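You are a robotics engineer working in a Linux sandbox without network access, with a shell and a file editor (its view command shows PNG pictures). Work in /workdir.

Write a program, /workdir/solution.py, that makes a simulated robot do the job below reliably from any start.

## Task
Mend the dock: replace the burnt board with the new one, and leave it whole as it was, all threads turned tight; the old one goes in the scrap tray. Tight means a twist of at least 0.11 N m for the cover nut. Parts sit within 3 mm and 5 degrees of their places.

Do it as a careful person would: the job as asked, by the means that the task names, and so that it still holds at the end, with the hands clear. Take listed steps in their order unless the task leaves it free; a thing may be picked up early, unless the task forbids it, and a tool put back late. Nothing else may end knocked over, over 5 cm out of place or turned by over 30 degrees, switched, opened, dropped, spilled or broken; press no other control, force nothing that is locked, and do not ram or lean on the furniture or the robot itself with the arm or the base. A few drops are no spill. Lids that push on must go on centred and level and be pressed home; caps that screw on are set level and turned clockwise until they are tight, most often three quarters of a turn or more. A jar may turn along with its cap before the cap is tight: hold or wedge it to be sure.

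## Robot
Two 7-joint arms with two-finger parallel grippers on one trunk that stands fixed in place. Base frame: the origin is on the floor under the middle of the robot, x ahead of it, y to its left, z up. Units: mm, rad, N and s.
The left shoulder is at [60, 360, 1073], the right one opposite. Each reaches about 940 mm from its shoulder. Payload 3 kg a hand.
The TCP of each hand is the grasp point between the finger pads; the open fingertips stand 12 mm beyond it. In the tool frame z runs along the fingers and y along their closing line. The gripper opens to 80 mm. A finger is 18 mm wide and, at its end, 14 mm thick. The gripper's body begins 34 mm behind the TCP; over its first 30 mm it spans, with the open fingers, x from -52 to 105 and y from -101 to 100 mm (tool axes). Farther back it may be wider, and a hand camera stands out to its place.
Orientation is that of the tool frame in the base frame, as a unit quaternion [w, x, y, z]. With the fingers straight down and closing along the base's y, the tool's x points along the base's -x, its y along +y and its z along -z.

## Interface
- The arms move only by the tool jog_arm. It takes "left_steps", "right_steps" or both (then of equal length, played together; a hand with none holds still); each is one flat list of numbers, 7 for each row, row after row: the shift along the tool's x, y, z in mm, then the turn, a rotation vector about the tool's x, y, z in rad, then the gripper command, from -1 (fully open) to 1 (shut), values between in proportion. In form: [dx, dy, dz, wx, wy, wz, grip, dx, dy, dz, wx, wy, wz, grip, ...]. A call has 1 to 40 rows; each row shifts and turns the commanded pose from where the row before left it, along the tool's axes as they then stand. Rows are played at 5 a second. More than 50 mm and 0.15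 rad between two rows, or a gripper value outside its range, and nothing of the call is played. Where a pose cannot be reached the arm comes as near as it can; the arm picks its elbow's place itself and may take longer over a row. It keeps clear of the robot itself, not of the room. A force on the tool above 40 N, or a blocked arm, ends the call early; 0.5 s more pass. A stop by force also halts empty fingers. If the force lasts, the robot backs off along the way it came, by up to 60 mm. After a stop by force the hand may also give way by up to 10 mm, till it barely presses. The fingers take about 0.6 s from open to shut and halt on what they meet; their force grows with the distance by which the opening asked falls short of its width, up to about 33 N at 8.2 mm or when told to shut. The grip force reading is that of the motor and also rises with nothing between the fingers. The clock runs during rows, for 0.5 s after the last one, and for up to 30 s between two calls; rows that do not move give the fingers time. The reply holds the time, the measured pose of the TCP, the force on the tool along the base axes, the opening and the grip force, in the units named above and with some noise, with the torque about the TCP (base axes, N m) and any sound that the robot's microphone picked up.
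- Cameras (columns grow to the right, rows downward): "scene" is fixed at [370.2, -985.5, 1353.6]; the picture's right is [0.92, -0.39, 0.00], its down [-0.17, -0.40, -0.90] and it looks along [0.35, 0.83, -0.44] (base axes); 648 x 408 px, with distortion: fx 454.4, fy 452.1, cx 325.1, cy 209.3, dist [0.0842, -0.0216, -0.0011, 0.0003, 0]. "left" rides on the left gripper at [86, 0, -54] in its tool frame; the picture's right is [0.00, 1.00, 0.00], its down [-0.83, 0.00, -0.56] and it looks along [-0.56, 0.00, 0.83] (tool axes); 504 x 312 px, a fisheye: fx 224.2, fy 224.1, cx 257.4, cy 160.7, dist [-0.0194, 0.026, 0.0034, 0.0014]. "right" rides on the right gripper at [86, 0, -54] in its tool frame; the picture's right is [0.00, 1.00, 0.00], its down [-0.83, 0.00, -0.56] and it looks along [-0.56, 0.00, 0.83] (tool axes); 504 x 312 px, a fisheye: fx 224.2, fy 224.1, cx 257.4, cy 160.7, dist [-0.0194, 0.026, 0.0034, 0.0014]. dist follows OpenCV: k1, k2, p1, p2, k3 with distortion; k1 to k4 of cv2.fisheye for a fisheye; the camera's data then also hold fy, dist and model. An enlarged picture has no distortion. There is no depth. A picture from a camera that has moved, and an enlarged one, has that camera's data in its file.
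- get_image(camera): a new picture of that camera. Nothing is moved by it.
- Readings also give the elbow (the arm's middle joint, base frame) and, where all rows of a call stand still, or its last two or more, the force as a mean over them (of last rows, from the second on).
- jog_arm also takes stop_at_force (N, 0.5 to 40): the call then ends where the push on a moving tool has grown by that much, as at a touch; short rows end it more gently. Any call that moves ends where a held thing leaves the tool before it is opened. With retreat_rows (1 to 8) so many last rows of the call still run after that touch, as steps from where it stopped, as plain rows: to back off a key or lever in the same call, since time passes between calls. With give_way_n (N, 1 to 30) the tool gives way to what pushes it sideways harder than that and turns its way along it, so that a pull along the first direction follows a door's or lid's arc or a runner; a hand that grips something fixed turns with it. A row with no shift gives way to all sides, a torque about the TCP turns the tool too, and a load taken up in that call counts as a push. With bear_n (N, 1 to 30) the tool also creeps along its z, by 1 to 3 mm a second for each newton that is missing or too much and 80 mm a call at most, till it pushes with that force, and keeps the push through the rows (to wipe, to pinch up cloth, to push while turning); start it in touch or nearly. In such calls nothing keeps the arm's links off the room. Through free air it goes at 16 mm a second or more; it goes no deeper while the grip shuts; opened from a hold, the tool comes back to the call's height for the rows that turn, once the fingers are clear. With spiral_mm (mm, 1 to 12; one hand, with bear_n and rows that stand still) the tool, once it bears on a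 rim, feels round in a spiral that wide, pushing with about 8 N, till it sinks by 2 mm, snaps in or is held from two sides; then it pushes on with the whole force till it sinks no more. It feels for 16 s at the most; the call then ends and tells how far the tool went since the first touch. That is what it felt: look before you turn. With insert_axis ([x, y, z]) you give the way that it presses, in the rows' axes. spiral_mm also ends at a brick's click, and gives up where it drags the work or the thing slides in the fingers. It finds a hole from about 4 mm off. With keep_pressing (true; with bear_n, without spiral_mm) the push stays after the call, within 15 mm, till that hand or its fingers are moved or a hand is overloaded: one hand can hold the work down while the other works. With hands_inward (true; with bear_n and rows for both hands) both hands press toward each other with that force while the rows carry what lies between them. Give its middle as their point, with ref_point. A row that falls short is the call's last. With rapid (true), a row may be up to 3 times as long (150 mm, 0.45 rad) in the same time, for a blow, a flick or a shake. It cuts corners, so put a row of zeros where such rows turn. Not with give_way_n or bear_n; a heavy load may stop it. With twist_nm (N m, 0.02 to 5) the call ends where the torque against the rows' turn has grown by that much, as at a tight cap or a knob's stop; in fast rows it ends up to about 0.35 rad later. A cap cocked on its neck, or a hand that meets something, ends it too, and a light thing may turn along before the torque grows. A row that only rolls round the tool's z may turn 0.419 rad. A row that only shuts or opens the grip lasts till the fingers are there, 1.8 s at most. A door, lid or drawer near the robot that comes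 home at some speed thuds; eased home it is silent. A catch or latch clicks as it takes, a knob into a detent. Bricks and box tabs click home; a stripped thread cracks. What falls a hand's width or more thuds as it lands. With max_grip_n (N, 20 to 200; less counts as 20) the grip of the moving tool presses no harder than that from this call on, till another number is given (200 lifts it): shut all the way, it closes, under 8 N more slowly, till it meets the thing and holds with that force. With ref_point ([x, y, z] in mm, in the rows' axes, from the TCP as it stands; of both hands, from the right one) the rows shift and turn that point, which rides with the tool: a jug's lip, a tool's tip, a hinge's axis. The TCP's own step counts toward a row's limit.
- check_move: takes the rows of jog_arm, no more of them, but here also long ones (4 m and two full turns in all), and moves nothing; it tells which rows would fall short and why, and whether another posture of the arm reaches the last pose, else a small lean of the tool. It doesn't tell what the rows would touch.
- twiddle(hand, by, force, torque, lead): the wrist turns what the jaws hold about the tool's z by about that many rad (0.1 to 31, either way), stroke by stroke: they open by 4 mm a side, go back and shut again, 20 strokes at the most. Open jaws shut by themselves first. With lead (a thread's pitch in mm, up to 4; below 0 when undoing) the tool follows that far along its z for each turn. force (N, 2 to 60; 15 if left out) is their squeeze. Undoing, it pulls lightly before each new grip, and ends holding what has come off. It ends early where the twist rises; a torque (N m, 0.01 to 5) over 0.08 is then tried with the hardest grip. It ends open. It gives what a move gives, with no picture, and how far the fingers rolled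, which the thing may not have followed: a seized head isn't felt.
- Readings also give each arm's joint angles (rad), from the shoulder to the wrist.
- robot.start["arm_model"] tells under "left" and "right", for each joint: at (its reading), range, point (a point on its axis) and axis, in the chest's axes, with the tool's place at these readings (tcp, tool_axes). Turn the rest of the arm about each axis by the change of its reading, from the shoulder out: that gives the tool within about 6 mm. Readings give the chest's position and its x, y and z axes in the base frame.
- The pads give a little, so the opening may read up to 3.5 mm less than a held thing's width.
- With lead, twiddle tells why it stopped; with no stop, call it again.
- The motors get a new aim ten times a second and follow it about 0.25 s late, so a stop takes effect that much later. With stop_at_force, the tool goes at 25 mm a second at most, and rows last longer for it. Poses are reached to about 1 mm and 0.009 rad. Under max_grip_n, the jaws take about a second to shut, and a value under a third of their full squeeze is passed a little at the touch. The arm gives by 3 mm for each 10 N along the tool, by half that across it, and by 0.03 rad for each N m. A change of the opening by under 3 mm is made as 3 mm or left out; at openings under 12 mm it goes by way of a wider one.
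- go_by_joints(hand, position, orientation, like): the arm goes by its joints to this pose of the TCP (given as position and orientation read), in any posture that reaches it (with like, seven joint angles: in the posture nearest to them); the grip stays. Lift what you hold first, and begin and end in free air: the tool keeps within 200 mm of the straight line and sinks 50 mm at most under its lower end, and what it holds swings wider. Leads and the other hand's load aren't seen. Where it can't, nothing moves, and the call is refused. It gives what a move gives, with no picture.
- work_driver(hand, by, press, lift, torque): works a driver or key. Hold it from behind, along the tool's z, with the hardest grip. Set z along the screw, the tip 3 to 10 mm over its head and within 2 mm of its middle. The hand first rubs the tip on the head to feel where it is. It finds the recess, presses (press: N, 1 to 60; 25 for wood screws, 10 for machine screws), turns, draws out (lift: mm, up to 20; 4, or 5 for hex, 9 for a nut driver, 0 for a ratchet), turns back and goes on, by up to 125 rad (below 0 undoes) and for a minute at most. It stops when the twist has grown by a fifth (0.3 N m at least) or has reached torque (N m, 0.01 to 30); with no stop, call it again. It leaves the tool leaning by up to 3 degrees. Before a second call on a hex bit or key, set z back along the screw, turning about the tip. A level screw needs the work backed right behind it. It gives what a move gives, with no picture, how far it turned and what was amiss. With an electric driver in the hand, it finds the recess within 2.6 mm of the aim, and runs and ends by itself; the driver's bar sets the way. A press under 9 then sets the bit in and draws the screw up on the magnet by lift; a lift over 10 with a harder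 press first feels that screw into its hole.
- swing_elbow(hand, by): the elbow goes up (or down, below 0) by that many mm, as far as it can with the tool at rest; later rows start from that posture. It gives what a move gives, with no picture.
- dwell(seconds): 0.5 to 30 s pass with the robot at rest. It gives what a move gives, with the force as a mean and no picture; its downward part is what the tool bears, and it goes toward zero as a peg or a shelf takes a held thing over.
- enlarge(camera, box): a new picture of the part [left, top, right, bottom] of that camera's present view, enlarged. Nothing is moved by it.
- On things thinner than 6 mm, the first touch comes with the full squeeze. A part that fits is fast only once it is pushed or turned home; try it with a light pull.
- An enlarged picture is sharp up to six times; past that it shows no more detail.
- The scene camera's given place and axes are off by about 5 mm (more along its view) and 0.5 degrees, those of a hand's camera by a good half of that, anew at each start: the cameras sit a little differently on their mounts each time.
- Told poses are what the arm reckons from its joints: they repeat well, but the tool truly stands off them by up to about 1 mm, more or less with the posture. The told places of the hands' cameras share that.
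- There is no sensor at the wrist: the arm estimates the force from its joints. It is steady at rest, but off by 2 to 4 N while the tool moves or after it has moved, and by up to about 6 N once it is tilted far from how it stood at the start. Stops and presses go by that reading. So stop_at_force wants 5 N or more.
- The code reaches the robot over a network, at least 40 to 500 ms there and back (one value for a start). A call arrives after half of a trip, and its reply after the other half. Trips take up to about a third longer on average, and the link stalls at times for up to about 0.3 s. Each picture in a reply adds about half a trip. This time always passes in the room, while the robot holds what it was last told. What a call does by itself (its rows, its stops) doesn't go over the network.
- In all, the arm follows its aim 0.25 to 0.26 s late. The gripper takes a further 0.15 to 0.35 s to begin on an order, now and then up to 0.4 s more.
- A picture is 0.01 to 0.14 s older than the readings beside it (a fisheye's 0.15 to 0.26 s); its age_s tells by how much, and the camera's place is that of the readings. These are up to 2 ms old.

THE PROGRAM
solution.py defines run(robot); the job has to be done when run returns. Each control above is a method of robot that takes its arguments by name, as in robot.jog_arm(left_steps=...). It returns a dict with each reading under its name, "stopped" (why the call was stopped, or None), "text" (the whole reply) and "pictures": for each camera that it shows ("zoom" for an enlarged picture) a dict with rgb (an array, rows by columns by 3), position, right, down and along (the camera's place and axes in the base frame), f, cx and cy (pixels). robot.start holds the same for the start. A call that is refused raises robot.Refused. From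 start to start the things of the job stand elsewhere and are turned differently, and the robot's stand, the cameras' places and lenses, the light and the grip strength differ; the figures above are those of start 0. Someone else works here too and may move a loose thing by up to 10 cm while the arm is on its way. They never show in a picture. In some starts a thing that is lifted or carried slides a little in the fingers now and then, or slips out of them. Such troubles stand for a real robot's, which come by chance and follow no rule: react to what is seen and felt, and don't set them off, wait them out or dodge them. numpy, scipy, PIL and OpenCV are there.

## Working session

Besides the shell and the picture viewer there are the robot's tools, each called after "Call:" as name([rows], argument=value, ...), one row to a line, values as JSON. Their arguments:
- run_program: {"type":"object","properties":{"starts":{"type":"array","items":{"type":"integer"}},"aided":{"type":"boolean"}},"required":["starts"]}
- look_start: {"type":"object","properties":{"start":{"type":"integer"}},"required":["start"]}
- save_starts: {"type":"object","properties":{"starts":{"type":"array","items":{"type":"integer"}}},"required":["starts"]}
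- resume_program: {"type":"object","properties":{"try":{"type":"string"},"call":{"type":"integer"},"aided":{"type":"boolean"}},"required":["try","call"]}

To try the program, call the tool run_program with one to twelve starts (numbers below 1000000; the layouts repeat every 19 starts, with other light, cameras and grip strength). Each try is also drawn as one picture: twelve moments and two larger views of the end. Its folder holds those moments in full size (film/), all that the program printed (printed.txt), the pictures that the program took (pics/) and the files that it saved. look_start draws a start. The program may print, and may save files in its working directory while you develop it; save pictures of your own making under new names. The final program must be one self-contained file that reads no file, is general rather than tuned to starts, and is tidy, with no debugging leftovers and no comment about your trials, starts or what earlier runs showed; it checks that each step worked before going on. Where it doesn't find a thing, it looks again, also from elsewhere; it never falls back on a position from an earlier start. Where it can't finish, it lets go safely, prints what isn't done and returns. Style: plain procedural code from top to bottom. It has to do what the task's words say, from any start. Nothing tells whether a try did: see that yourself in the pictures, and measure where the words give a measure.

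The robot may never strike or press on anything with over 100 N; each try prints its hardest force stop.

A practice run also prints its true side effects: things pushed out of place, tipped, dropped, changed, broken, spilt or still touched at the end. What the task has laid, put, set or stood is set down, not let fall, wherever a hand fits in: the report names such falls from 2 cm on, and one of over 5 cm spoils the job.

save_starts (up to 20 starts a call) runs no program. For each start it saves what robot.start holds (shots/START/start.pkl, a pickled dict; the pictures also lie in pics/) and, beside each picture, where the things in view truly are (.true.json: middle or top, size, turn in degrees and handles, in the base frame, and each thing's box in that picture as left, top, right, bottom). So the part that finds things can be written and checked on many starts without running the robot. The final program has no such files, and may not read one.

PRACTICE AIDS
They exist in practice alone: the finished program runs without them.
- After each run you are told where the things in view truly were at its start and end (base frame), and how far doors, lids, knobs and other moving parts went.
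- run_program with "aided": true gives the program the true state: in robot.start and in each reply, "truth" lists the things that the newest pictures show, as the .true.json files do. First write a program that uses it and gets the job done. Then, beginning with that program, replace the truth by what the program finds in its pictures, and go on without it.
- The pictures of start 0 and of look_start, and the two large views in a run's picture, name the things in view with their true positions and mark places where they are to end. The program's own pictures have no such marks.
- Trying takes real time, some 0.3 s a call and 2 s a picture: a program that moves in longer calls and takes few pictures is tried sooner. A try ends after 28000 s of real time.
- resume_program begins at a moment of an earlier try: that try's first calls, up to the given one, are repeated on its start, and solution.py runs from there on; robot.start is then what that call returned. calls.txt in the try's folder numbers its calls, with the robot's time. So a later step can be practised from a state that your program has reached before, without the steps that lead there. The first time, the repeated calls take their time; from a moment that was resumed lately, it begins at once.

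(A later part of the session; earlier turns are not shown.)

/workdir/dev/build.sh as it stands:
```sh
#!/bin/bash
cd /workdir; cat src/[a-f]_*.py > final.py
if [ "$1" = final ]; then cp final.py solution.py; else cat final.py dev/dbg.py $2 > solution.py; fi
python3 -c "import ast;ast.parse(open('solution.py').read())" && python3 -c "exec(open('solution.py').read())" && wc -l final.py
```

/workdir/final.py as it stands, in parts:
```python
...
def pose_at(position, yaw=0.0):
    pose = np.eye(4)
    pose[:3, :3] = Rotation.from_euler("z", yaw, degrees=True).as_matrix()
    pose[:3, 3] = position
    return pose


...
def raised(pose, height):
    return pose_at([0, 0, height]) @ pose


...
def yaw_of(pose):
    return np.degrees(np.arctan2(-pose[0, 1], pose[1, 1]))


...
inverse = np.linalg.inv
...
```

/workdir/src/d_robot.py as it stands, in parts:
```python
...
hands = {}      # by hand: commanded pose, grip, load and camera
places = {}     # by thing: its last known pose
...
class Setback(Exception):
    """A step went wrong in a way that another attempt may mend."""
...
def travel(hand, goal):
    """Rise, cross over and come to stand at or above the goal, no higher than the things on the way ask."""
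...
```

Call:
run_program(starts=[145,146,147,148,149,150,151,2026,31337,60606,424242,871203])

```text
start 145: the program ran to its end; ended at 1572 s after 418 calls; force stops 0; side effects: none; picture: runs/047_start145/film.png
truly, at the start (base frame, mm): dock housing middle [711.0, 175.0, 881.0], turned -85.0 degrees; new board middle [683.0, 303.0, 871.0], turned -176.0 degrees; dock cover middle [711.0, 175.0, 904.0], turned -85.0 degrees; cover nut middle [706.0, 230.0, 902.0], turned -85.0 degrees; cover nut middle [716.0, 119.0, 902.0], turned -85.0 degrees; scrap tray top [697.0, 27.0, 862.0], turned -91.0 degrees; foam pad middle [701.0, 355.0, 862.0], turned -91.0 degrees; scrap tray middle [697.0, 27.0, 870.0], turned -91.0 degrees; repair mat middle [699.0, 195.0, 854.0], turned -91.0 degrees; dock leaflet middle [711.0, -383.0, 983.0], turned -90.0 degrees; printed spacer block middle [870.0, 400.0, 857.0], turned -85.0 degrees; needle file middle [831.0, 159.0, 855.0], turned -90.0 degrees; cover glass middle [870.0, 560.0, 851.0], turned -94.0 degrees
truly, at the end (base frame, mm): dock housing middle [710.0, 171.0, 881.0], turned -86.0 degrees; dock cover middle [710.0, 171.0, 904.0], turned -87.0 degrees; cover nut middle [706.0, 227.0, 902.0], turned -155.0 degrees; cover nut middle [713.0, 115.0, 902.0], turned -164.0 degrees; burnt board middle [702.0, 23.0, 870.0], turned -95.0 degrees; scrap tray top [697.0, 27.0, 862.0], turned -91.0 degrees; dock leaflet middle [711.0, -383.0, 983.0], turned -90.0 degrees; foam pad middle [702.0, 356.0, 862.0], turned -91.0 degrees
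truly, parts that move: escape key switch slides from 0 (shut) to 0 (open) mm: -0 at the start, -0 to -0 on the way, -0 at the end; tilde key switch slides from 0 (shut) to 0 (open) mm: -0 at the start, -0 to -0 on the way, -0 at the end; tab key switch slides from 0 (shut) to 0 (open) mm: -0 at the start, -0 to -0 on the way, -0 at the end; quote key switch slides from 0 (shut) to 0 (open) mm: -0 at the start, -0 to -0 on the way, -0 at the end; shift key switch slides from 0 (shut) to 0 (open) mm: -0 at the start, -0 to -0 on the way, -0 at the end; function key switch slides from 0 (shut) to 0 (open) mm: -0 at the start, -0 to -0 on the way, -0 at the end; rewind key switch slides from 0 (shut) to 0 (open) mm: -0 at the start, -0 to -0 on the way, -0 at the end; one key switch slides from 0 (shut) to 0 (open) mm: -0 at the start, -0 to -0 on the way, -0 at the end
Setback: the shield slipped out of the fingers.
Setback: the new board lies otherwise than planned for.
Setback: the fingers met something on their way down to the new board.
The dock is mended.
real 2166

start 146: the program ran to its end; ended at 1443 s after 363 calls; force stops 0; side effects: none; picture: runs/047_start146/film.png
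truly, at the start (base frame, mm): dock housing middle [718.0, -1.0, 881.0], turned -101.0 degrees; new board middle [650.0, 177.0, 866.0], turned 79.0 degrees; dock cover middle [718.0, -1.0, 904.0], turned -101.0 degrees; cover nut middle [728.0, 55.0, 902.0], turned -101.0 degrees; cover nut middle [707.0, -56.0, 902.0], turned -101.0 degrees; scrap tray top [715.0, -185.0, 862.0], turned -91.0 degrees; scrap tray middle [715.0, -185.0, 870.0], turned -91.0 degrees; dock leaflet middle [749.0, -488.0, 983.0], turned -89.0 degrees; foam pad middle [720.0, 143.0, 862.0], turned -91.0 degrees; repair mat middle [718.0, -17.0, 854.0], turned -91.0 degrees; printed spacer block middle [920.0, 250.0, 857.0], turned -85.0 degrees
truly, at the end (base frame, mm): dock housing middle [716.0, -1.0, 881.0], turned -101.0 degrees; new board middle [716.0, -1.0, 876.0], turned -101.0 degrees; shield can middle [716.0, -1.0, 876.0], turned -101.0 degrees; dock cover middle [716.0, 0.0, 904.0], turned -101.0 degrees; cover nut middle [727.0, 54.0, 902.0], turned -139.0 degrees; cover nut middle [706.0, -56.0, 902.0], turned 177.0 degrees; burnt board middle [725.0, -190.0, 870.0], turned 90.0 degrees; scrap tray top [716.0, -185.0, 862.0], turned -91.0 degrees; dock leaflet middle [749.0, -488.0, 983.0], turned -89.0 degrees
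truly, parts that move: tilde key switch slides from 0 (shut) to 0 (open) mm: -0 at the start, -0 to -0 on the way, -0 at the end; quote key switch slides from 0 (shut) to 0 (open) mm: -0 at the start, -0 to -0 on the way, -0 at the end; escape key switch slides from 0 (shut) to 0 (open) mm: -0 at the start, -0 to -0 on the way, -0 at the end; tab key switch slides from 0 (shut) to 0 (open) mm: -0 at the start, -0 to -0 on the way, -0 at the end; function key switch slides from 0 (shut) to 0 (open) mm: -0 at the start, -0 to -0 on the way, -0 at the end; shift key switch slides from 0 (shut) to 0 (open) mm: -0 at the start, -0 to -0 on the way, -0 at the end; q key switch slides from 0 (shut) to 0 (open) mm: -0 at the start, -0 to -0 on the way, -0 at the end; w key switch slides from 0 (shut) to 0 (open) mm: -0 at the start, -0 to -0 on the way, -0 at the end
The dock is mended.
real 1849

start 147: the program ran to its end; ended at 1369 s after 376 calls; force stops 0; side effects: none; picture: runs/047_start147/film.png
truly, at the start (base frame, mm): dock housing middle [699.0, 82.0, 881.0], turned -88.0 degrees; new board middle [747.0, 255.0, 871.0], turned -35.0 degrees; dock cover middle [699.0, 82.0, 904.0], turned -88.0 degrees; cover nut middle [698.0, 138.0, 902.0], turned -88.0 degrees; cover nut middle [701.0, 26.0, 902.0], turned -88.0 degrees; scrap tray top [716.0, -69.0, 862.0], turned -164.0 degrees; scrap tray middle [716.0, -69.0, 870.0], turned -164.0 degrees; dock leaflet middle [689.0, -397.0, 983.0], turned -89.0 degrees; foam pad middle [709.0, 244.0, 862.0], turned -90.0 degrees; repair mat middle [708.0, 84.0, 854.0], turned -90.0 degrees; front panel middle [930.0, 17.0, 856.0], turned -86.0 degrees; needle file middle [831.0, 109.0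, 855.0], turned -90.0 degrees; printed spacer block middle [870.0, 350.0, 857.0], turned -85.0 degrees
truly, at the end (base frame, mm): dock housing middle [698.0, 81.0, 881.0], turned -88.0 degrees; dock cover middle [697.0, 81.0, 904.0], turned -88.0 degrees; cover nut middle [696.0, 137.0, 902.0], turned -145.0 degrees; cover nut middle [700.0, 25.0, 902.0], turned -134.0 degrees; burnt board middle [700.0, -73.0, 870.0], turned -75.0 degrees; scrap tray top [716.0, -69.0, 862.0], turned -164.0 degrees; dock leaflet middle [689.0, -397.0, 983.0], turned -89.0 degrees
truly, parts that move: function key switch slides from 0 (shut) to 0 (open) mm: -0 at the start, -0 to -0 on the way, -0 at the end; quote key switch slides from 0 (shut) to 0 (open) mm: -0 at the start, -0 to -0 on the way, -0 at the end; shift key switch slides from 0 (shut) to 0 (open) mm: -0 at the start, -0 to -0 on the way, -0 at the end; tilde key switch slides from 0 (shut) to 0 (open) mm: -0 at the start, -0 to -0 on the way, -0 at the end; tab key switch slides from 0 (shut) to 0 (open) mm: -0 at the start, -0 to -0 on the way, -0 at the end; escape key switch slides from 0 (shut) to 0 (open) mm: -0 at the start, -0 to -0 on the way, -0 at the end; a key switch slides from 0 (shut) to 0 (open) mm: -0 at the start, -0 to -0 on the way, -0 at the end; control key switch slides from 0 (shut) to 0 (open) mm: -0 at the start, -0 to -0 on the way, -0 at the end
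The dock is mended.
real 1880

start 148: the program ran to its end; ended at 1491 s after 403 calls; force stops 0; side effects: none; picture: runs/047_start148/film.png
truly, at the start (base frame, mm): dock housing middle [778.0, -33.0, 881.0], turned -92.0 degrees; new board middle [702.0, 139.0, 866.0], turned 100.0 degrees; dock cover middle [778.0, -33.0, 904.0], turned -92.0 degrees; cover nut middle [779.0, 23.0, 902.0], turned -92.0 degrees; cover nut middle [776.0, -89.0, 902.0], turned -92.0 degrees; scrap tray top [750.0, -223.0, 862.0], turned -91.0 degrees; foam pad middle [755.0, 105.0, 862.0], turned -91.0 degrees; dock leaflet middle [717.0, -525.0, 983.0], turned -89.0 degrees; scrap tray middle [750.0, -223.0, 870.0], turned -91.0 degrees; repair mat middle [752.0, -55.0, 854.0], turned -91.0 degrees; printed spacer block middle [920.0, 200.0, 857.0], turned -85.0 degrees; needle file middle [881.0, -41.0, 855.0], turned -90.0 degrees; cover glass middle [920.0, 360.0, 851.0], turned -94.0 degrees; blanking cap middle [963.0, 2.0, 860.0], turned -88.0 degrees; keyboard circuit board middle [946.0, -27.0, 857.0], turned -88.0 degrees
truly, at the end (base frame, mm): dock housing middle [777.0, -33.0, 881.0], turned -92.0 degrees; new board middle [776.0, -33.0, 876.0], turned -92.0 degrees; dock cover middle [777.0, -33.0, 904.0], turned -92.0 degrees; cover nut middle [778.0, 23.0, 902.0], turned -62.0 degrees; cover nut middle [775.0, -89.0, 902.0], turned 32.0 degrees; burnt board middle [754.0, -226.0, 870.0], turned 82.0 degrees; scrap tray top [750.0, -223.0, 862.0], turned -91.0 degrees; dock leaflet middle [717.0, -525.0, 983.0], turned -89.0 degrees
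truly, parts that move: tilde key switch slides from 0 (shut) to 0 (open) mm: -0 at the start, -0 to -0 on the way, -0 at the end; escape key switch slides from 0 (shut) to 0 (open) mm: -0 at the start, -0 to -0 on the way, -0 at the end; quote key switch slides from 0 (shut) to 0 (open) mm: -0 at the start, -0 to -0 on the way, -0 at the end; tab key switch slides from 0 (shut) to 0 (open) mm: -0 at the start, -0 to -0 on the way, -0 at the end; function key switch slides from 0 (shut) to 0 (open) mm: -0 at the start, -0 to -0 on the way, -0 at the end; shift key switch slides from 0 (shut) to 0 (open) mm: -0 at the start, -0 to -0 on the way, -0 at the end; one key switch slides from 0 (shut) to 0 (open) mm: -0 at the start, -0 to -0 on the way, -0 at the end; menu key switch slides from 0 (shut) to 0 (open) mm: -0 at the start, -0 to -0 on the way, -0 at the end
The dock is mended.
real 2012

start 149: the program ran to its end; ended at 1417 s after 359 calls; force stops 0; side effects: none; picture: runs/047_start149/film.png
truly, at the start (base frame, mm): dock housing middle [634.0, 76.0, 881.0], turned -96.0 degrees; new board middle [585.0, 273.0, 866.0], turned -117.0 degrees; dock cover middle [634.0, 76.0, 904.0], turned -96.0 degrees; cover nut middle [640.0, 132.0, 902.0], turned -96.0 degrees; cover nut middle [628.0, 20.0, 902.0], turned -96.0 degrees; scrap tray top [649.0, -98.0, 862.0], turned 107.0 degrees; foam pad middle [619.0, 204.0, 862.0], turned -91.0 degrees; scrap tray middle [649.0, -98.0, 870.0], turned 107.0 degrees; repair mat middle [618.0, 44.0, 854.0], turned -91.0 degrees; printed spacer block middle [820.0, 250.0, 857.0], turned -85.0 degrees; dock leaflet middle [637.0, -430.0, 983.0], turned -94.0 degrees; cover glass middle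 [820.0, 410.0, 851.0], turned -94.0 degrees; needle file middle [781.0, 9.0, 855.0], turned -90.0 degrees
truly, at the end (base frame, mm): dock housing middle [632.0, 75.0, 881.0], turned -96.0 degrees; dock cover middle [631.0, 75.0, 904.0], turned -96.0 degrees; cover nut middle [638.0, 131.0, 902.0], turned -143.0 degrees; cover nut middle [626.0, 19.0, 902.0], turned -137.0 degrees; burnt board middle [653.0, -102.0, 870.0], turned -85.0 degrees; scrap tray top [649.0, -98.0, 862.0], turned 107.0 degrees; dock leaflet middle [637.0, -430.0, 983.0], turned -94.0 degrees
truly, parts that move: escape key switch slides from 0 (shut) to 0 (open) mm: -0 at the start, -0 to -0 on the way, -0 at the end; tilde key switch slides from 0 (shut) to 0 (open) mm: -0 at the start, -0 to -0 on the way, -0 at the end; rewind key switch slides from 0 (shut) to 0 (open) mm: -0 at the start, -0 to -0 on the way, -0 at the end; tab key switch slides from 0 (shut) to 0 (open) mm: -0 at the start, -0 to -0 on the way, -0 at the end; quote key switch slides from 0 (shut) to 0 (open) mm: -0 at the start, -0 to -0 on the way, -0 at the end; menu key switch slides from 0 (shut) to 0 (open) mm: -0 at the start, -0 to -0 on the way, -0 at the end; one key switch slides from 0 (shut) to 0 (open) mm: -0 at the start, -0 to -0 on the way, -0 at the end; up key switch slides from 0 (shut) to 0 (open) mm: -0 at the start, -0 to -0 on the way, -0 at the end
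Setback: the shield slipped out of the fingers.
The dock is mended.
real 1848

start 150: the program ran to its end; ended at 1279 s after 338 calls; force stops 0; side effects: none; picture: runs/047_start150/film.png
truly, at the start (base frame, mm): dock housing middle [670.0, 168.0, 881.0], turned -95.0 degrees; new board middle [723.0, 297.0, 871.0], turned 40.0 degrees; dock cover middle [670.0, 168.0, 904.0], turned -95.0 degrees; cover nut middle [674.0, 224.0, 902.0], turned -95.0 degrees; cover nut middle [665.0, 112.0, 902.0], turned -95.0 degrees; scrap tray top [673.0, 1.0, 862.0], turned -93.0 degrees; dock leaflet middle [686.0, -315.0, 983.0], turned -95.0 degrees; foam pad middle [690.0, 328.0, 862.0], turned -93.0 degrees; scrap tray middle [673.0, 1.0, 870.0], turned -93.0 degrees; repair mat middle [682.0, 169.0, 854.0], turned -93.0 degrees
truly, at the end (base frame, mm): dock housing middle [667.0, 167.0, 881.0], turned -94.0 degrees; dock cover middle [667.0, 167.0, 904.0], turned -94.0 degrees; cover nut middle [671.0, 223.0, 902.0], turned -143.0 degrees; cover nut middle [663.0, 111.0, 902.0], turned 33.0 degrees; burnt board middle [678.0, -3.0, 870.0], turned -88.0 degrees; scrap tray top [674.0, 1.0, 862.0], turned -93.0 degrees; dock leaflet middle [686.0, -315.0, 983.0], turned -95.0 degrees
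truly, parts that move: escape key switch slides from 0 (shut) to 0 (open) mm: -0 at the start, -0 to -0 on the way, -0 at the end; tilde key switch slides from 0 (shut) to 0 (open) mm: -0 at the start, -0 to -0 on the way, -0 at the end; rewind key switch slides from 0 (shut) to 0 (open) mm: -0 at the start, -0 to -0 on the way, -0 at the end; tab key switch slides from 0 (shut) to 0 (open) mm: -0 at the start, -0 to -0 on the way, -0 at the end; quote key switch slides from 0 (shut) to 0 (open) mm: -0 at the start, -0 to -0 on the way, -0 at the end; menu key switch slides from 0 (shut) to 0 (open) mm: -0 at the start, -0 to -0 on the way, -0 at the end; up key switch slides from 0 (shut) to 0 (open) mm: -0 at the start, -0 to -0 on the way, -0 at the end; quieter key switch slides from 0 (shut) to 0 (open) mm: -0 at the start, -0 to -0 on the way, -0 at the end
The dock is mended.
real 1754

start 151: the program ran to its end; ended at 1339 s after 371 calls; force stops 0; side effects: none; picture: runs/047_start151/film.png
truly, at the start (base frame, mm): dock housing middle [617.0, -6.0, 881.0], turned -84.0 degrees; new board middle [584.0, 159.0, 872.0], turned 159.0 degrees; dock cover middle [617.0, -6.0, 904.0], turned -84.0 degrees; cover nut middle [611.0, 49.0, 902.0], turned -84.0 degrees; cover nut middle [623.0, -62.0, 902.0], turned -84.0 degrees; scrap tray top [616.0, -155.0, 862.0], turned -89.0 degrees; dock leaflet middle [645.0, -481.0, 983.0], turned -92.0 degrees; foam pad middle [608.0, 173.0, 862.0], turned -89.0 degrees; scrap tray middle [616.0, -155.0, 870.0], turned -89.0 degrees; repair mat middle [612.0, 13.0, 854.0], turned -89.0 degrees; printed spacer block middle [820.0, 250.0, 857.0], turned -85.0 degrees; needle file middle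 [781.0, 9.0, 855.0], turned -90.0 degrees; keyboard circuit board middle [846.0, 23.0, 857.0], turned -88.0 degrees; cover glass middle [820.0, 410.0, 851.0], turned -94.0 degrees; steel parts dish middle [950.0, 250.0, 871.0], turned -90.0 degrees
truly, at the end (base frame, mm): dock housing middle [615.0, -7.0, 881.0], turned -84.0 degrees; dock cover middle [616.0, -7.0, 904.0], turned -84.0 degrees; cover nut middle [610.0, 49.0, 902.0], turned -142.0 degrees; cover nut middle [621.0, -62.0, 902.0], turned -137.0 degrees; burnt board middle [624.0, -159.0, 870.0], turned -90.0 degrees; scrap tray top [616.0, -155.0, 862.0], turned -89.0 degrees; dock leaflet middle [645.0, -481.0, 983.0], turned -92.0 degrees
truly, parts that move: escape key switch slides from 0 (shut) to 0 (open) mm: -0 at the start, -0 to -0 on the way, -0 at the end; tilde key switch slides from 0 (shut) to 0 (open) mm: -0 at the start, -0 to -0 on the way, -0 at the end; rewind key switch slides from 0 (shut) to 0 (open) mm: -0 at the start, -0 to -0 on the way, -0 at the end; tab key switch slides from 0 (shut) to 0 (open) mm: -0 at the start, -0 to -0 on the way, -0 at the end; quote key switch slides from 0 (shut) to 0 (open) mm: -0 at the start, -0 to -0 on the way, -0 at the end; function key switch slides from 0 (shut) to 0 (open) mm: -0 at the start, -0 to -0 on the way, -0 at the end; shift key switch slides from 0 (shut) to 0 (open) mm: -0 at the start, -0 to -0 on the way, -0 at the end; control key switch slides from 0 (shut) to 0 (open) mm: -0 at the start, -0 to -0 on the way, -0 at the end
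Setback: the right nut lies otherwise than planned for.
The dock is mended.
real 1712

start 2026: the program ran to its end; ended at 1355 s after 360 calls; force stops 0; side effects: none; picture: runs/047_start2026/film.png
truly, at the start (base frame, mm): dock housing middle [711.0, 174.0, 881.0], turned -85.0 degrees; new board middle [683.0, 303.0, 871.0], turned -176.0 degrees; dock cover middle [711.0, 174.0, 904.0], turned -85.0 degrees; cover nut middle [706.0, 230.0, 902.0], turned -85.0 degrees; cover nut middle [716.0, 119.0, 902.0], turned -85.0 degrees; scrap tray top [697.0, 27.0, 862.0], turned -91.0 degrees; scrap tray middle [697.0, 27.0, 870.0], turned -91.0 degrees; dock leaflet middle [711.0, -383.0, 983.0], turned -90.0 degrees; foam pad middle [701.0, 355.0, 862.0], turned -91.0 degrees; repair mat middle [699.0, 195.0, 854.0], turned -91.0 degrees
truly, at the end (base frame, mm): dock housing middle [709.0, 175.0, 881.0], turned -85.0 degrees; dock cover middle [709.0, 175.0, 904.0], turned -85.0 degrees; cover nut middle [704.0, 230.0, 902.0], turned -142.0 degrees; cover nut middle [714.0, 119.0, 902.0], turned -138.0 degrees; burnt board middle [701.0, 23.0, 870.0], turned -96.0 degrees; scrap tray top [697.0, 27.0, 862.0], turned -91.0 degrees; dock leaflet middle [711.0, -383.0, 983.0], turned -90.0 degrees; foam pad middle [702.0, 355.0, 862.0], turned -91.0 degrees
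truly, parts that move: escape key switch slides from 0 (shut) to 0 (open) mm: -0 at the start, -0 to -0 on the way, -0 at the end; tilde key switch slides from 0 (shut) to 0 (open) mm: -0 at the start, -0 to -0 on the way, -0 at the end; tab key switch slides from 0 (shut) to 0 (open) mm: -0 at the start, -0 to -0 on the way, -0 at the end; quote key switch slides from 0 (shut) to 0 (open) mm: -0 at the start, -0 to -0 on the way, -0 at the end; shift key switch slides from 0 (shut) to 0 (open) mm: -0 at the start, -0 to -0 on the way, -0 at the end; function key switch slides from 0 (shut) to 0 (open) mm: -0 at the start, -0 to -0 on the way, -0 at the end; rewind key switch slides from 0 (shut) to 0 (open) mm: -0 at the start, -0 to -0 on the way, -0 at the end; one key switch slides from 0 (shut) to 0 (open) mm: -0 at the start, -0 to -0 on the way, -0 at the end
The dock is mended.
real 1743

start 31337: the program ran to its end; ended at 1484 s after 416 calls; force stops 0; side effects: none; picture: runs/047_start31337/film.png
truly, at the start (base frame, mm): dock housing middle [674.0, 34.0, 881.0], turned -93.0 degrees; new board middle [774.0, -8.0, 864.0], turned -166.0 degrees; dock cover middle [674.0, 34.0, 904.0], turned -93.0 degrees; cover nut middle [677.0, 90.0, 902.0], turned -93.0 degrees; cover nut middle [671.0, -22.0, 902.0], turned -93.0 degrees; scrap tray top [720.0, -134.0, 862.0], turned 61.0 degrees; dock leaflet middle [681.0, -497.0, 983.0], turned -89.0 degrees; foam pad middle [689.0, 162.0, 862.0], turned -94.0 degrees; scrap tray middle [720.0, -134.0, 870.0], turned 61.0 degrees; repair mat middle [676.0, 2.0, 854.0], turned -94.0 degrees; printed spacer block middle [870.0, 250.0, 857.0], turned -85.0 degrees; needle file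 middle [831.0, 9.0, 855.0], turned -90.0 degrees
truly, at the end (base frame, mm): dock housing middle [672.0, 34.0, 881.0], turned -92.0 degrees; shield can middle [672.0, 33.0, 876.0], turned -92.0 degrees; dock cover middle [672.0, 33.0, 904.0], turned -92.0 degrees; cover nut middle [674.0, 90.0, 902.0], turned -154.0 degrees; cover nut middle [670.0, -22.0, 902.0], turned -137.0 degrees; burnt board middle [717.0, -139.0, 870.0], turned 105.0 degrees; scrap tray top [720.0, -134.0, 862.0], turned 61.0 degrees; dock leaflet middle [681.0, -497.0, 983.0], turned -89.0 degrees
truly, parts that move: escape key switch slides from 0 (shut) to 0 (open) mm: -0 at the start, -0 to -0 on the way, -0 at the end; tilde key switch slides from 0 (shut) to 0 (open) mm: -0 at the start, -0 to -0 on the way, -0 at the end; tab key switch slides from 0 (shut) to 0 (open) mm: -0 at the start, -0 to -0 on the way, -0 at the end; quote key switch slides from 0 (shut) to 0 (open) mm: -0 at the start, -0 to -0 on the way, -0 at the end; rewind key switch slides from 0 (shut) to 0 (open) mm: -0 at the start, -0 to -0 on the way, -0 at the end; shift key switch slides from 0 (shut) to 0 (open) mm: -0 at the start, -0 to -0 on the way, -0 at the end; function key switch slides from 0 (shut) to 0 (open) mm: -0 at the start, -0 to -0 on the way, -0 at the end; a key switch slides from 0 (shut) to 0 (open) mm: -0 at the start, -0 to -0 on the way, -0 at the end
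Setback: the fingers did not close on the cover.
The dock is mended.
real 1954

start 60606: the program ran to its end; ended at 1580 s after 434 calls; force stops 0; side effects: none; picture: runs/047_start60606/film.png
truly, at the start (base frame, mm): dock housing middle [778.0, -33.0, 881.0], turned -92.0 degrees; new board middle [702.0, 139.0, 866.0], turned 100.0 degrees; dock cover middle [778.0, -33.0, 904.0], turned -92.0 degrees; cover nut middle [779.0, 23.0, 902.0], turned -92.0 degrees; cover nut middle [776.0, -89.0, 902.0], turned -92.0 degrees; scrap tray top [750.0, -223.0, 862.0], turned -91.0 degrees; foam pad middle [755.0, 105.0, 862.0], turned -91.0 degrees; scrap tray middle [750.0, -223.0, 870.0], turned -91.0 degrees; repair mat middle [752.0, -55.0, 854.0], turned -91.0 degrees; dock leaflet middle [717.0, -525.0, 983.0], turned -89.0 degrees
truly, at the end (base frame, mm): dock housing middle [775.0, -31.0, 881.0], turned -90.0 degrees; new board middle [775.0, -32.0, 876.0], turned -90.0 degrees; dock cover middle [775.0, -32.0, 904.0], turned -90.0 degrees; cover nut middle [775.0, 25.0, 902.0], turned -57.0 degrees; cover nut middle [775.0, -87.0, 902.0], turned 47.0 degrees; burnt board middle [754.0, -226.0, 870.0], turned 82.0 degrees; scrap tray top [750.0, -223.0, 862.0], turned -91.0 degrees; dock leaflet middle [717.0, -525.0, 983.0], turned -89.0 degrees
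truly, parts that move: tilde key switch slides from 0 (shut) to 0 (open) mm: -0 at the start, -0 to -0 on the way, -0 at the end; quote key switch slides from 0 (shut) to 0 (open) mm: -0 at the start, -0 to -0 on the way, -0 at the end; escape key switch slides from 0 (shut) to 0 (open) mm: -0 at the start, -0 to -0 on the way, -0 at the end; tab key switch slides from 0 (shut) to 0 (open) mm: -0 at the start, -0 to -0 on the way, -0 at the end; function key switch slides from 0 (shut) to 0 (open) mm: -0 at the start, -0 to -0 on the way, -0 at the end; shift key switch slides from 0 (shut) to 0 (open) mm: -0 at the start, -0 to -0 on the way, -0 at the end; one key switch slides from 0 (shut) to 0 (open) mm: -0 at the start, -0 to -0 on the way, -0 at the end; menu key switch slides from 0 (shut) to 0 (open) mm: -0 at the start, -0 to -0 on the way, -0 at the end
The dock is mended.
real 1994

start 424242: the program ran to its end; ended at 1351 s after 341 calls; force stops 0; side effects: none; picture: runs/047_start424242/film.png
truly, at the start (base frame, mm): dock housing middle [628.0, 68.0, 881.0], turned -89.0 degrees; new board middle [665.0, 186.0, 870.0], turned 14.0 degrees; dock cover middle [628.0, 68.0, 904.0], turned -89.0 degrees; cover nut middle [627.0, 124.0, 902.0], turned -89.0 degrees; cover nut middle [629.0, 12.0, 902.0], turned -89.0 degrees; scrap tray top [605.0, -102.0, 862.0], turned -154.0 degrees; foam pad middle [622.0, 198.0, 862.0], turned -86.0 degrees; scrap tray middle [605.0, -102.0, 870.0], turned -154.0 degrees; printed spacer block middle [820.0, 250.0, 857.0], turned -85.0 degrees; dock leaflet middle [637.0, -497.0, 983.0], turned -94.0 degrees; cover glass middle [820.0, 410.0, 851.0], turned -94.0 degrees; repair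 mat middle [635.0, 39.0, 854.0], turned -86.0 degrees; sanding block middle [940.0, 390.0, 865.0], turned -86.0 degrees; audio board middle [810.0, 570.0, 853.0], turned -96.0 degrees; needle file middle [781.0, 9.0, 855.0], turned -90.0 degrees; steel parts dish middle [950.0, 250.0, 871.0], turned -90.0 degrees
truly, at the end (base frame, mm): dock housing middle [626.0, 69.0, 881.0], turned -89.0 degrees; dock cover middle [626.0, 69.0, 904.0], turned -89.0 degrees; cover nut middle [625.0, 125.0, 902.0], turned -141.0 degrees; cover nut middle [627.0, 13.0, 902.0], turned -164.0 degrees; burnt board middle [596.0, -104.0, 870.0], turned -98.0 degrees; scrap tray top [605.0, -102.0, 862.0], turned -154.0 degrees; dock leaflet middle [637.0, -497.0, 983.0], turned -94.0 degrees
truly, parts that move: alcohol spray trigger turns from 0 (shut) to 20 (open) degrees: -0 at the start, -0 to -0 on the way, -0 at the end; escape key switch slides from 0 (shut) to 0 (open) mm: -0 at the start, -0 to -0 on the way, -0 at the end; tilde key switch slides from 0 (shut) to 0 (open) mm: -0 at the start, -0 to -0 on the way, -0 at the end; rewind key switch slides from 0 (shut) to 0 (open) mm: -0 at the start, -0 to -0 on the way, -0 at the end; tab key switch slides from 0 (shut) to 0 (open) mm: -0 at the start, -0 to -0 on the way, -0 at the end; quote key switch slides from 0 (shut) to 0 (open) mm: -0 at the start, -0 to -0 on the way, -0 at the end; menu key switch slides from 0 (shut) to 0 (open) mm: -0 at the start, -0 to -0 on the way, -0 at the end; function key switch slides from 0 (shut) to 0 (open) mm: -0 at the start, -0 to -0 on the way, -0 at the end
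The dock is mended.
real 1747

start 871203: the program ran to its end; ended at 1601 s after 427 calls; force stops 0; side effects: none; picture: runs/047_start871203/film.png
truly, at the start (base frame, mm): dock housing middle [778.0, -34.0, 881.0], turned -92.0 degrees; new board middle [702.0, 139.0, 866.0], turned 100.0 degrees; dock cover middle [778.0, -34.0, 904.0], turned -92.0 degrees; cover nut middle [779.0, 22.0, 902.0], turned -92.0 degrees; cover nut middle [776.0, -90.0, 902.0], turned -92.0 degrees; scrap tray top [750.0, -223.0, 862.0], turned -91.0 degrees; dock leaflet middle [717.0, -526.0, 983.0], turned -89.0 degrees; scrap tray middle [750.0, -223.0, 870.0], turned -91.0 degrees; foam pad middle [755.0, 105.0, 862.0], turned -91.0 degrees; repair mat middle [752.0, -55.0, 854.0], turned -91.0 degrees
truly, at the end (base frame, mm): dock housing middle [776.0, -32.0, 881.0], turned -92.0 degrees; new board middle [776.0, -32.0, 876.0], turned -92.0 degrees; dock cover middle [776.0, -33.0, 904.0], turned -92.0 degrees; cover nut middle [778.0, 24.0, 902.0], turned -55.0 degrees; cover nut middle [774.0, -88.0, 902.0], turned 28.0 degrees; burnt board middle [753.0, -227.0, 870.0], turned 82.0 degrees; scrap tray top [750.0, -223.0, 862.0], turned -91.0 degrees; dock leaflet middle [717.0, -526.0, 983.0], turned -89.0 degrees
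truly, parts that move: tilde key switch slides from 0 (shut) to 0 (open) mm: -0 at the start, -0 to -0 on the way, -0 at the end; quote key switch slides from 0 (shut) to 0 (open) mm: -0 at the start, -0 to -0 on the way, -0 at the end; escape key switch slides from 0 (shut) to 0 (open) mm: -0 at the start, -0 to -0 on the way, -0 at the end; tab key switch slides from 0 (shut) to 0 (open) mm: -0 at the start, -0 to -0 on the way, -0 at the end; function key switch slides from 0 (shut) to 0 (open) mm: -0 at the start, -0 to -0 on the way, -0 at the end; shift key switch slides from 0 (shut) to 0 (open) mm: -0 at the start, -0 to -0 on the way, -0 at the end; one key switch slides from 0 (shut) to 0 (open) mm: -0 at the start, -0 to -0 on the way, -0 at the end; menu key switch slides from 0 (shut) to 0 (open) mm: -0 at the start, -0 to -0 on the way, -0 at the end
The dock is mended.
real 1981
```

```bash
cd /workdir && for r in 047_start145 047_start31337; do echo == $r; grep -B12 -A8 -E "Setback: the (new|fing)" runs/$r/log.txt | cut -c1-140 | head -60; done; grep -h -E "twiddle" runs/047*/log.txt | sed -E 's/.*twiddle (-?31) (.*) \S+ \S+ \S+ \S+ y\S+ t.*/\1 \2/' | sort | uniq -c
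```

```text
== 047_start145
 714.8   > set_down left [702.0 22.9 863.0 y-95.2 t0.0] c186 q3=0.14
 721.7       stop: touch  702.7 25.2 877.9 y-94.9 t0.2 19.2 F [1.3, -0.7, 0.6]
 721.7    lower left [702.3 25.3 879.0 y-95.2 t0.1] -> -1.11
 727.7    fit v51 burnt board 703.0 23.3 862.8 y-95.0 t0.5 s0.83
 727.7 scrap -> True
 727.7 > fit new board c194 q3=0.15
 731.4    fit v52 housing 711.5 174.9 858.8 y-84.1 t0.3 s0.96
 731.4  > move_to_spot new board 2 ways c196 q3=0.10
 742.2   choose_spot new board 2 ways None  (0, 0) -> ({left turn180 op31 odd2.75 tilt9}, [813.5 480.9 850.8 y-180.0 t0.0])
 746.2     fit v55 new board 700.3 302.3 870.0 y-178.0 t7.5 s0.20
 746.2   identify v55 new board [685.13 304.94 862.88] .. None -> (0.83, new board, [708.1 285.8 858.3 y164.7 t0.6])
 748.9     fit v56 new board 707.9 285.8 858.0 y164.7 t0.6 s0.87
Setback: the new board lies otherwise than planned for.
 753.2   fit v57 housing 711.7 174.8 858.8 y-84.1 t0.3 s0.94
 753.2 > fit new board c207 q3=0.13
 755.3    fit v58 housing 711.7 174.8 858.8 y-84.1 t0.3 s0.94
 757.3    fit v59 housing 711.6 174.7 858.7 y-84.1 t0.3 s0.95
 762.2    fit v60 new board 707.8 285.6 858.2 y164.7 t0.2 s0.89
 762.2  > close_on new board {left turn0 op31 odd0.75 tilt4} [707.8 285.6 858.2 y164.7 t0.0] True c213 q3=0.42
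 771.8      stop: touch  710.7 285.9 880.2 y164.4 t4.1 31.4 F [1.4, -0.3, 0.3]
 771.8   lower left [710.5 285.2 874.7 y164.5 t4.2] -> 5.54
 779.8     fit v61 new board 707.8 285.7 858.6 y164.7 t0.5 s0.85
Setback: the fingers met something on their way down to the new board.
 783.7   fit v62 housing 711.9 175.0 858.7 y-84.1 t0.3 s0.96
 783.7 > fit new board c223 q3=0.08
 785.8    fit v63 housing 711.7 174.6 858.8 y-84.1 t0.3 s0.97
 785.8  > move_to_spot new board 2 ways c225 q3=0.08
 796.1   choose_spot new board 2 ways None  (0, 0) -> ({left turn180 op31 odd5.75 tilt4}, [645.7 342.6 858.8 y-180.0 t0.0])
 800.4     fit v66 new board 707.8 285.7 858.7 y164.6 t0.5 s0.88
 800.4   > close_on new board {left turn180 op31 odd5.75 tilt4} [645.7 342.6 858.8 y-180.0 t0.0] False c232 q3=-0.15
 810.5    lower left [705.8 286.6 881.2 y-15.5 t4.2] -> 0.08
== 047_start31337
 942.9    fit v94 shield 672.7 33.2 863.5 y-92.5 t0.4 s0.93
 942.9  SEATED shield True [ 0.4   0.37  0.04 -0.1  -0.41 -0.22]
 942.9 fit -> True
 942.9 > fit cover c288 q3=-0.11
 945.4    fit v95 housing 672.3 33.5 858.7 y-92.3 t0.2 s0.95
 947.6    fit v96 housing 672.5 33.5 858.8 y-92.3 t0.2 s0.97
 952.8    fit v97 cover 671.4 326.6 850.0 y-91.9 t0.2 s0.96
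 952.8  > close_on cover {left turn0 op70 odd0.0 tilt0} [671.4 326.6 850.0 y-91.9 t0.0] True c294 q3=-0.21
 962.6   lower left [671.4 326.6 869.0 y-91.9 t0.0] -> 0.17
 962.6      fit v98 cover 675.6 328.2 861.6 y-90.7 t2.3 s0.11
 962.6      fit v98 cover 674.9 331.5 860.3 y-91.1 t1.4 s0.14
 962.6   close_range_bias left cover -> [0.0 0.0 0.0 y-0.0 t0.0]
Setback: the fingers did not close on the cover.
 968.3 > search left cover [671.41 326.59 850.03] c303 q3=-0.20
 974.3  identify v100 cover [741.41 354.59 870.79] [855.79 870.79 894.79] -> (0.97, cover, [759.1 369.4 849.9 y88.0 t0.4])
 980.3   fit v101 housing 672.2 33.6 858.8 y-92.3 t0.2 s0.97
 980.3 > fit cover c309 q3=-0.04
 982.6    fit v102 housing 672.2 33.6 858.8 y-92.3 t0.3 s0.97
 985.0    fit v103 housing 672.2 33.6 858.8 y-92.3 t0.3 s0.97
 990.7    fit v104 cover 757.5 368.4 850.2 y-92.1 t0.2 s0.95
 990.7  > close_on cover {left turn0 op70 odd0.0 tilt0} [757.5 368.4 850.2 y-92.1 t0.0] True c315 q3=-0.14
     48 -31 None
     24 -31 it has come off its thread and is still held
     50 31 None
      1 31 it turns too hard, or the strokes slip, at about 0.22 N m
     23 31 the twist at the wrist rose to the torque asked for
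```

```bash
cd /workdir && cat > dev/inj.py <<'E'


# ---- development: force the rare branches
_sd=set_down;_fails={}
def set_down(hand,spot):
    n=hands[hand]['load']
    if n in('left nut','shield','burnt board') and _fails.get(n,0)<3:
        _fails[n]=_fails.get(n,0)+1
        if n=='shield' and _fails[n]==1: travel(hand,raised(pose_at((spot[:3,3]+places['housing'][:3,3])/2+[0,30,0],yaw_of(spot))@inverse(hands[hand]['hold']),0))
        raise Setback('forced failure with the '+n)
    return _sd(hand,spot)
_sm=solve_mount;_rounds=[0]
def solve_mount(c,p):
    r=_sm(c,p);_rounds[0]+=1
    return (r[0],r[1],9.0) if _rounds[0]%2 else r
E
dev/build.sh dbg dev/inj.py
```

```text
1922 final.py
```

Call:
run_program(starts=[95,15,24], aided=true)

```text
start 95: the program ran to its end; ended at 1675 s after 501 calls; force stops 0; side effects: none; picture: runs/048_start95/film.png
truly, at the start (base frame, mm): dock housing middle [756.0, 119.0, 881.0], turned -96.0 degrees; new board middle [849.0, 306.0, 866.0], turned 170.0 degrees; dock cover middle [756.0, 119.0, 904.0], turned -96.0 degrees; cover nut middle [762.0, 175.0, 902.0], turned -96.0 degrees; cover nut middle [749.0, 64.0, 902.0], turned -96.0 degrees; scrap tray top [764.0, -65.0, 862.0], turned -91.0 degrees; scrap tray middle [764.0, -65.0, 870.0], turned -91.0 degrees; foam pad middle [767.0, 263.0, 862.0], turned -91.0 degrees; dock leaflet middle [783.0, -472.0, 983.0], turned -88.0 degrees
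truly, at the end (base frame, mm): dock housing middle [754.0, 118.0, 881.0], turned -97.0 degrees; dock cover middle [754.0, 119.0, 904.0], turned -98.0 degrees; cover nut middle [761.0, 174.0, 902.0], turned -43.0 degrees; cover nut middle [747.0, 63.0, 902.0], turned -147.0 degrees; burnt board middle [771.0, -76.0, 870.0], turned 93.0 degrees; scrap tray top [764.0, -65.0, 862.0], turned -91.0 degrees; dock leaflet middle [783.0, -472.0, 983.0], turned -88.0 degrees
truly, parts that move: escape key switch slides from 0 (shut) to 0 (open) mm: -0 at the start, -0 to -0 on the way, -0 at the end; tilde key switch slides from 0 (shut) to 0 (open) mm: -0 at the start, -0 to -0 on the way, -0 at the end; rewind key switch slides from 0 (shut) to 0 (open) mm: -0 at the start, -0 to -0 on the way, -0 at the end; tab key switch slides from 0 (shut) to 0 (open) mm: -0 at the start, -0 to -0 on the way, -0 at the end; quote key switch slides from 0 (shut) to 0 (open) mm: -0 at the start, -0 to -0 on the way, -0 at the end; menu key switch slides from 0 (shut) to 0 (open) mm: -0 at the start, -0 to -0 on the way, -0 at the end; one key switch slides from 0 (shut) to 0 (open) mm: -0 at the start, -0 to -0 on the way, -0 at the end; up key switch slides from 0 (shut) to 0 (open) mm: -0 at the start, -0 to -0 on the way, -0 at the end
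Setback: forced failure with the left nut.
Setback: forced failure with the left nut.
Setback: forced failure with the left nut.
Setback: forced failure with the shield.
Setback: forced failure with the shield.
Setback: forced failure with the shield.
Setback: the burnt board lies otherwise than planned for.
Setback: forced failure with the burnt board.
Setback: forced failure with the burnt board.
Setback: forced failure with the burnt board.
Setback: the right nut lies otherwise than planned for.
The dock is mended.
real 1616

start 15: the program ran to its end; ended at 2022 s after 569 calls; force stops 0; side effects: none; picture: runs/048_start15/film.png
truly, at the start (base frame, mm): dock housing middle [778.0, -34.0, 881.0], turned -92.0 degrees; new board middle [702.0, 139.0, 866.0], turned 100.0 degrees; dock cover middle [778.0, -34.0, 904.0], turned -92.0 degrees; cover nut middle [779.0, 22.0, 902.0], turned -92.0 degrees; cover nut middle [776.0, -90.0, 902.0], turned -92.0 degrees; scrap tray top [750.0, -223.0, 862.0], turned -91.0 degrees; foam pad middle [755.0, 105.0, 862.0], turned -91.0 degrees; scrap tray middle [750.0, -223.0, 870.0], turned -91.0 degrees; dock leaflet middle [717.0, -526.0, 983.0], turned -89.0 degrees; repair mat middle [752.0, -55.0, 854.0], turned -91.0 degrees; printed spacer block middle [920.0, 200.0, 857.0], turned -85.0 degrees; needle file middle [881.0, -41.0, 855.0], turned -90.0 degrees; cover glass middle [920.0, 360.0, 851.0], turned -94.0 degrees
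truly, at the end (base frame, mm): dock housing middle [779.0, -32.0, 881.0], turned -87.0 degrees; new board middle [779.0, -33.0, 876.0], turned -87.0 degrees; shield can middle [779.0, -33.0, 876.0], turned 93.0 degrees; dock cover middle [780.0, 268.0, 861.0], turned -87.0 degrees; cover nut middle [677.0, -30.0, 863.0], turned 153.0 degrees; cover nut middle [705.0, 3.0, 863.0], turned 123.0 degrees; burnt board middle [753.0, -227.0, 870.0], turned 81.0 degrees; scrap tray top [750.0, -223.0, 862.0], turned -91.0 degrees; dock leaflet middle [717.0, -526.0, 983.0], turned -89.0 degrees
truly, parts that move: tilde key switch slides from 0 (shut) to 0 (open) mm: -0 at the start, -0 to -0 on the way, -0 at the end; quote key switch slides from 0 (shut) to 0 (open) mm: -0 at the start, -0 to -0 on the way, -0 at the end; escape key switch slides from 0 (shut) to 0 (open) mm: -0 at the start, -0 to -0 on the way, -0 at the end; tab key switch slides from 0 (shut) to 0 (open) mm: -0 at the start, -0 to -0 on the way, -0 at the end; function key switch slides from 0 (shut) to 0 (open) mm: -0 at the start, -0 to -0 on the way, -0 at the end; shift key switch slides from 0 (shut) to 0 (open) mm: -0 at the start, -0 to -0 on the way, -0 at the end; one key switch slides from 0 (shut) to 0 (open) mm: -0 at the start, -0 to -0 on the way, -0 at the end; menu key switch slides from 0 (shut) to 0 (open) mm: -0 at the start, -0 to -0 on the way, -0 at the end
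Setback: forced failure with the left nut.
Setback: forced failure with the left nut.
Setback: forced failure with the left nut.
Setback: forced failure with the shield.
Setback: forced failure with the shield.
Setback: forced failure with the shield.
Setback: forced failure with the burnt board.
Setback: forced failure with the burnt board.
Setback: forced failure with the burnt board.
Setback: the fingers did not close on the shield.
Stopped: there is no free place for the cover. Not done: put back the cover; tighten the left nut; tighten the right nut; check the scrap tray.
real 1757

start 24: the program ran to its end; ended at 1539 s after 420 calls; force stops 0; side effects: none; picture: runs/048_start24/film.png
truly, at the start (base frame, mm): dock housing middle [612.0, 59.0, 881.0], turned -96.0 degrees; new board middle [630.0, 251.0, 872.0], turned -40.0 degrees; dock cover middle [612.0, 59.0, 904.0], turned -96.0 degrees; cover nut middle [618.0, 115.0, 902.0], turned -96.0 degrees; cover nut middle [607.0, 4.0, 902.0], turned -96.0 degrees; scrap tray top [594.0, -91.0, 862.0], turned 90.0 degrees; scrap tray middle [594.0, -91.0, 870.0], turned 90.0 degrees; repair mat middle [614.0, 41.0, 854.0], turned -91.0 degrees; front panel middle [880.0, -83.0, 856.0], turned -86.0 degrees; foam pad middle [616.0, 201.0, 862.0], turned -91.0 degrees; needle file middle [781.0, 9.0, 855.0], turned -90.0 degrees; dock leaflet middle [616.0, -490.0, 983.0], turned -91.0 degrees; keyboard circuit board middle [846.0, 23.0, 857.0], turned -88.0 degrees; antistatic zip bag middle [919.0, -84.0, 857.0], turned -86.0 degrees; soldering mat middle [916.0, -83.0, 853.0], turned -90.0 degrees; printed spacer block middle [820.0, 250.0, 857.0], turned -85.0 degrees
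truly, at the end (base frame, mm): dock housing middle [611.0, 60.0, 881.0], turned -96.0 degrees; dock cover middle [612.0, 59.0, 904.0], turned -96.0 degrees; cover nut middle [617.0, 115.0, 902.0], turned 84.0 degrees; cover nut middle [605.0, 4.0, 902.0], turned -163.0 degrees; burnt board middle [599.0, -94.0, 870.0], turned -97.0 degrees; scrap tray top [594.0, -90.0, 862.0], turned 90.0 degrees; dock leaflet middle [616.0, -490.0, 983.0], turned -91.0 degrees
truly, parts that move: escape key switch slides from 0 (shut) to 0 (open) mm: -0 at the start, -0 to -0 on the way, -0 at the end; tilde key switch slides from 0 (shut) to 0 (open) mm: -0 at the start, -0 to -0 on the way, -0 at the end; tab key switch slides from 0 (shut) to 0 (open) mm: -0 at the start, -0 to -0 on the way, -0 at the end; quote key switch slides from 0 (shut) to 0 (open) mm: -0 at the start, -0 to -0 on the way, -0 at the end; menu key switch slides from 0 (shut) to 0 (open) mm: -0 at the start, -0 to -0 on the way, -0 at the end; one key switch slides from 0 (shut) to 0 (open) mm: -0 at the start, -0 to -0 on the way, -0 at the end
Setback: forced failure with the left nut.
Setback: forced failure with the left nut.
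Setback: forced failure with the left nut.
Setback: forced failure with the shield.
Setback: forced failure with the shield.
Setback: forced failure with the shield.
Setback: forced failure with the burnt board.
Setback: forced failure with the burnt board.
Setback: forced failure with the burnt board.
The dock is mended.
real 1511
```

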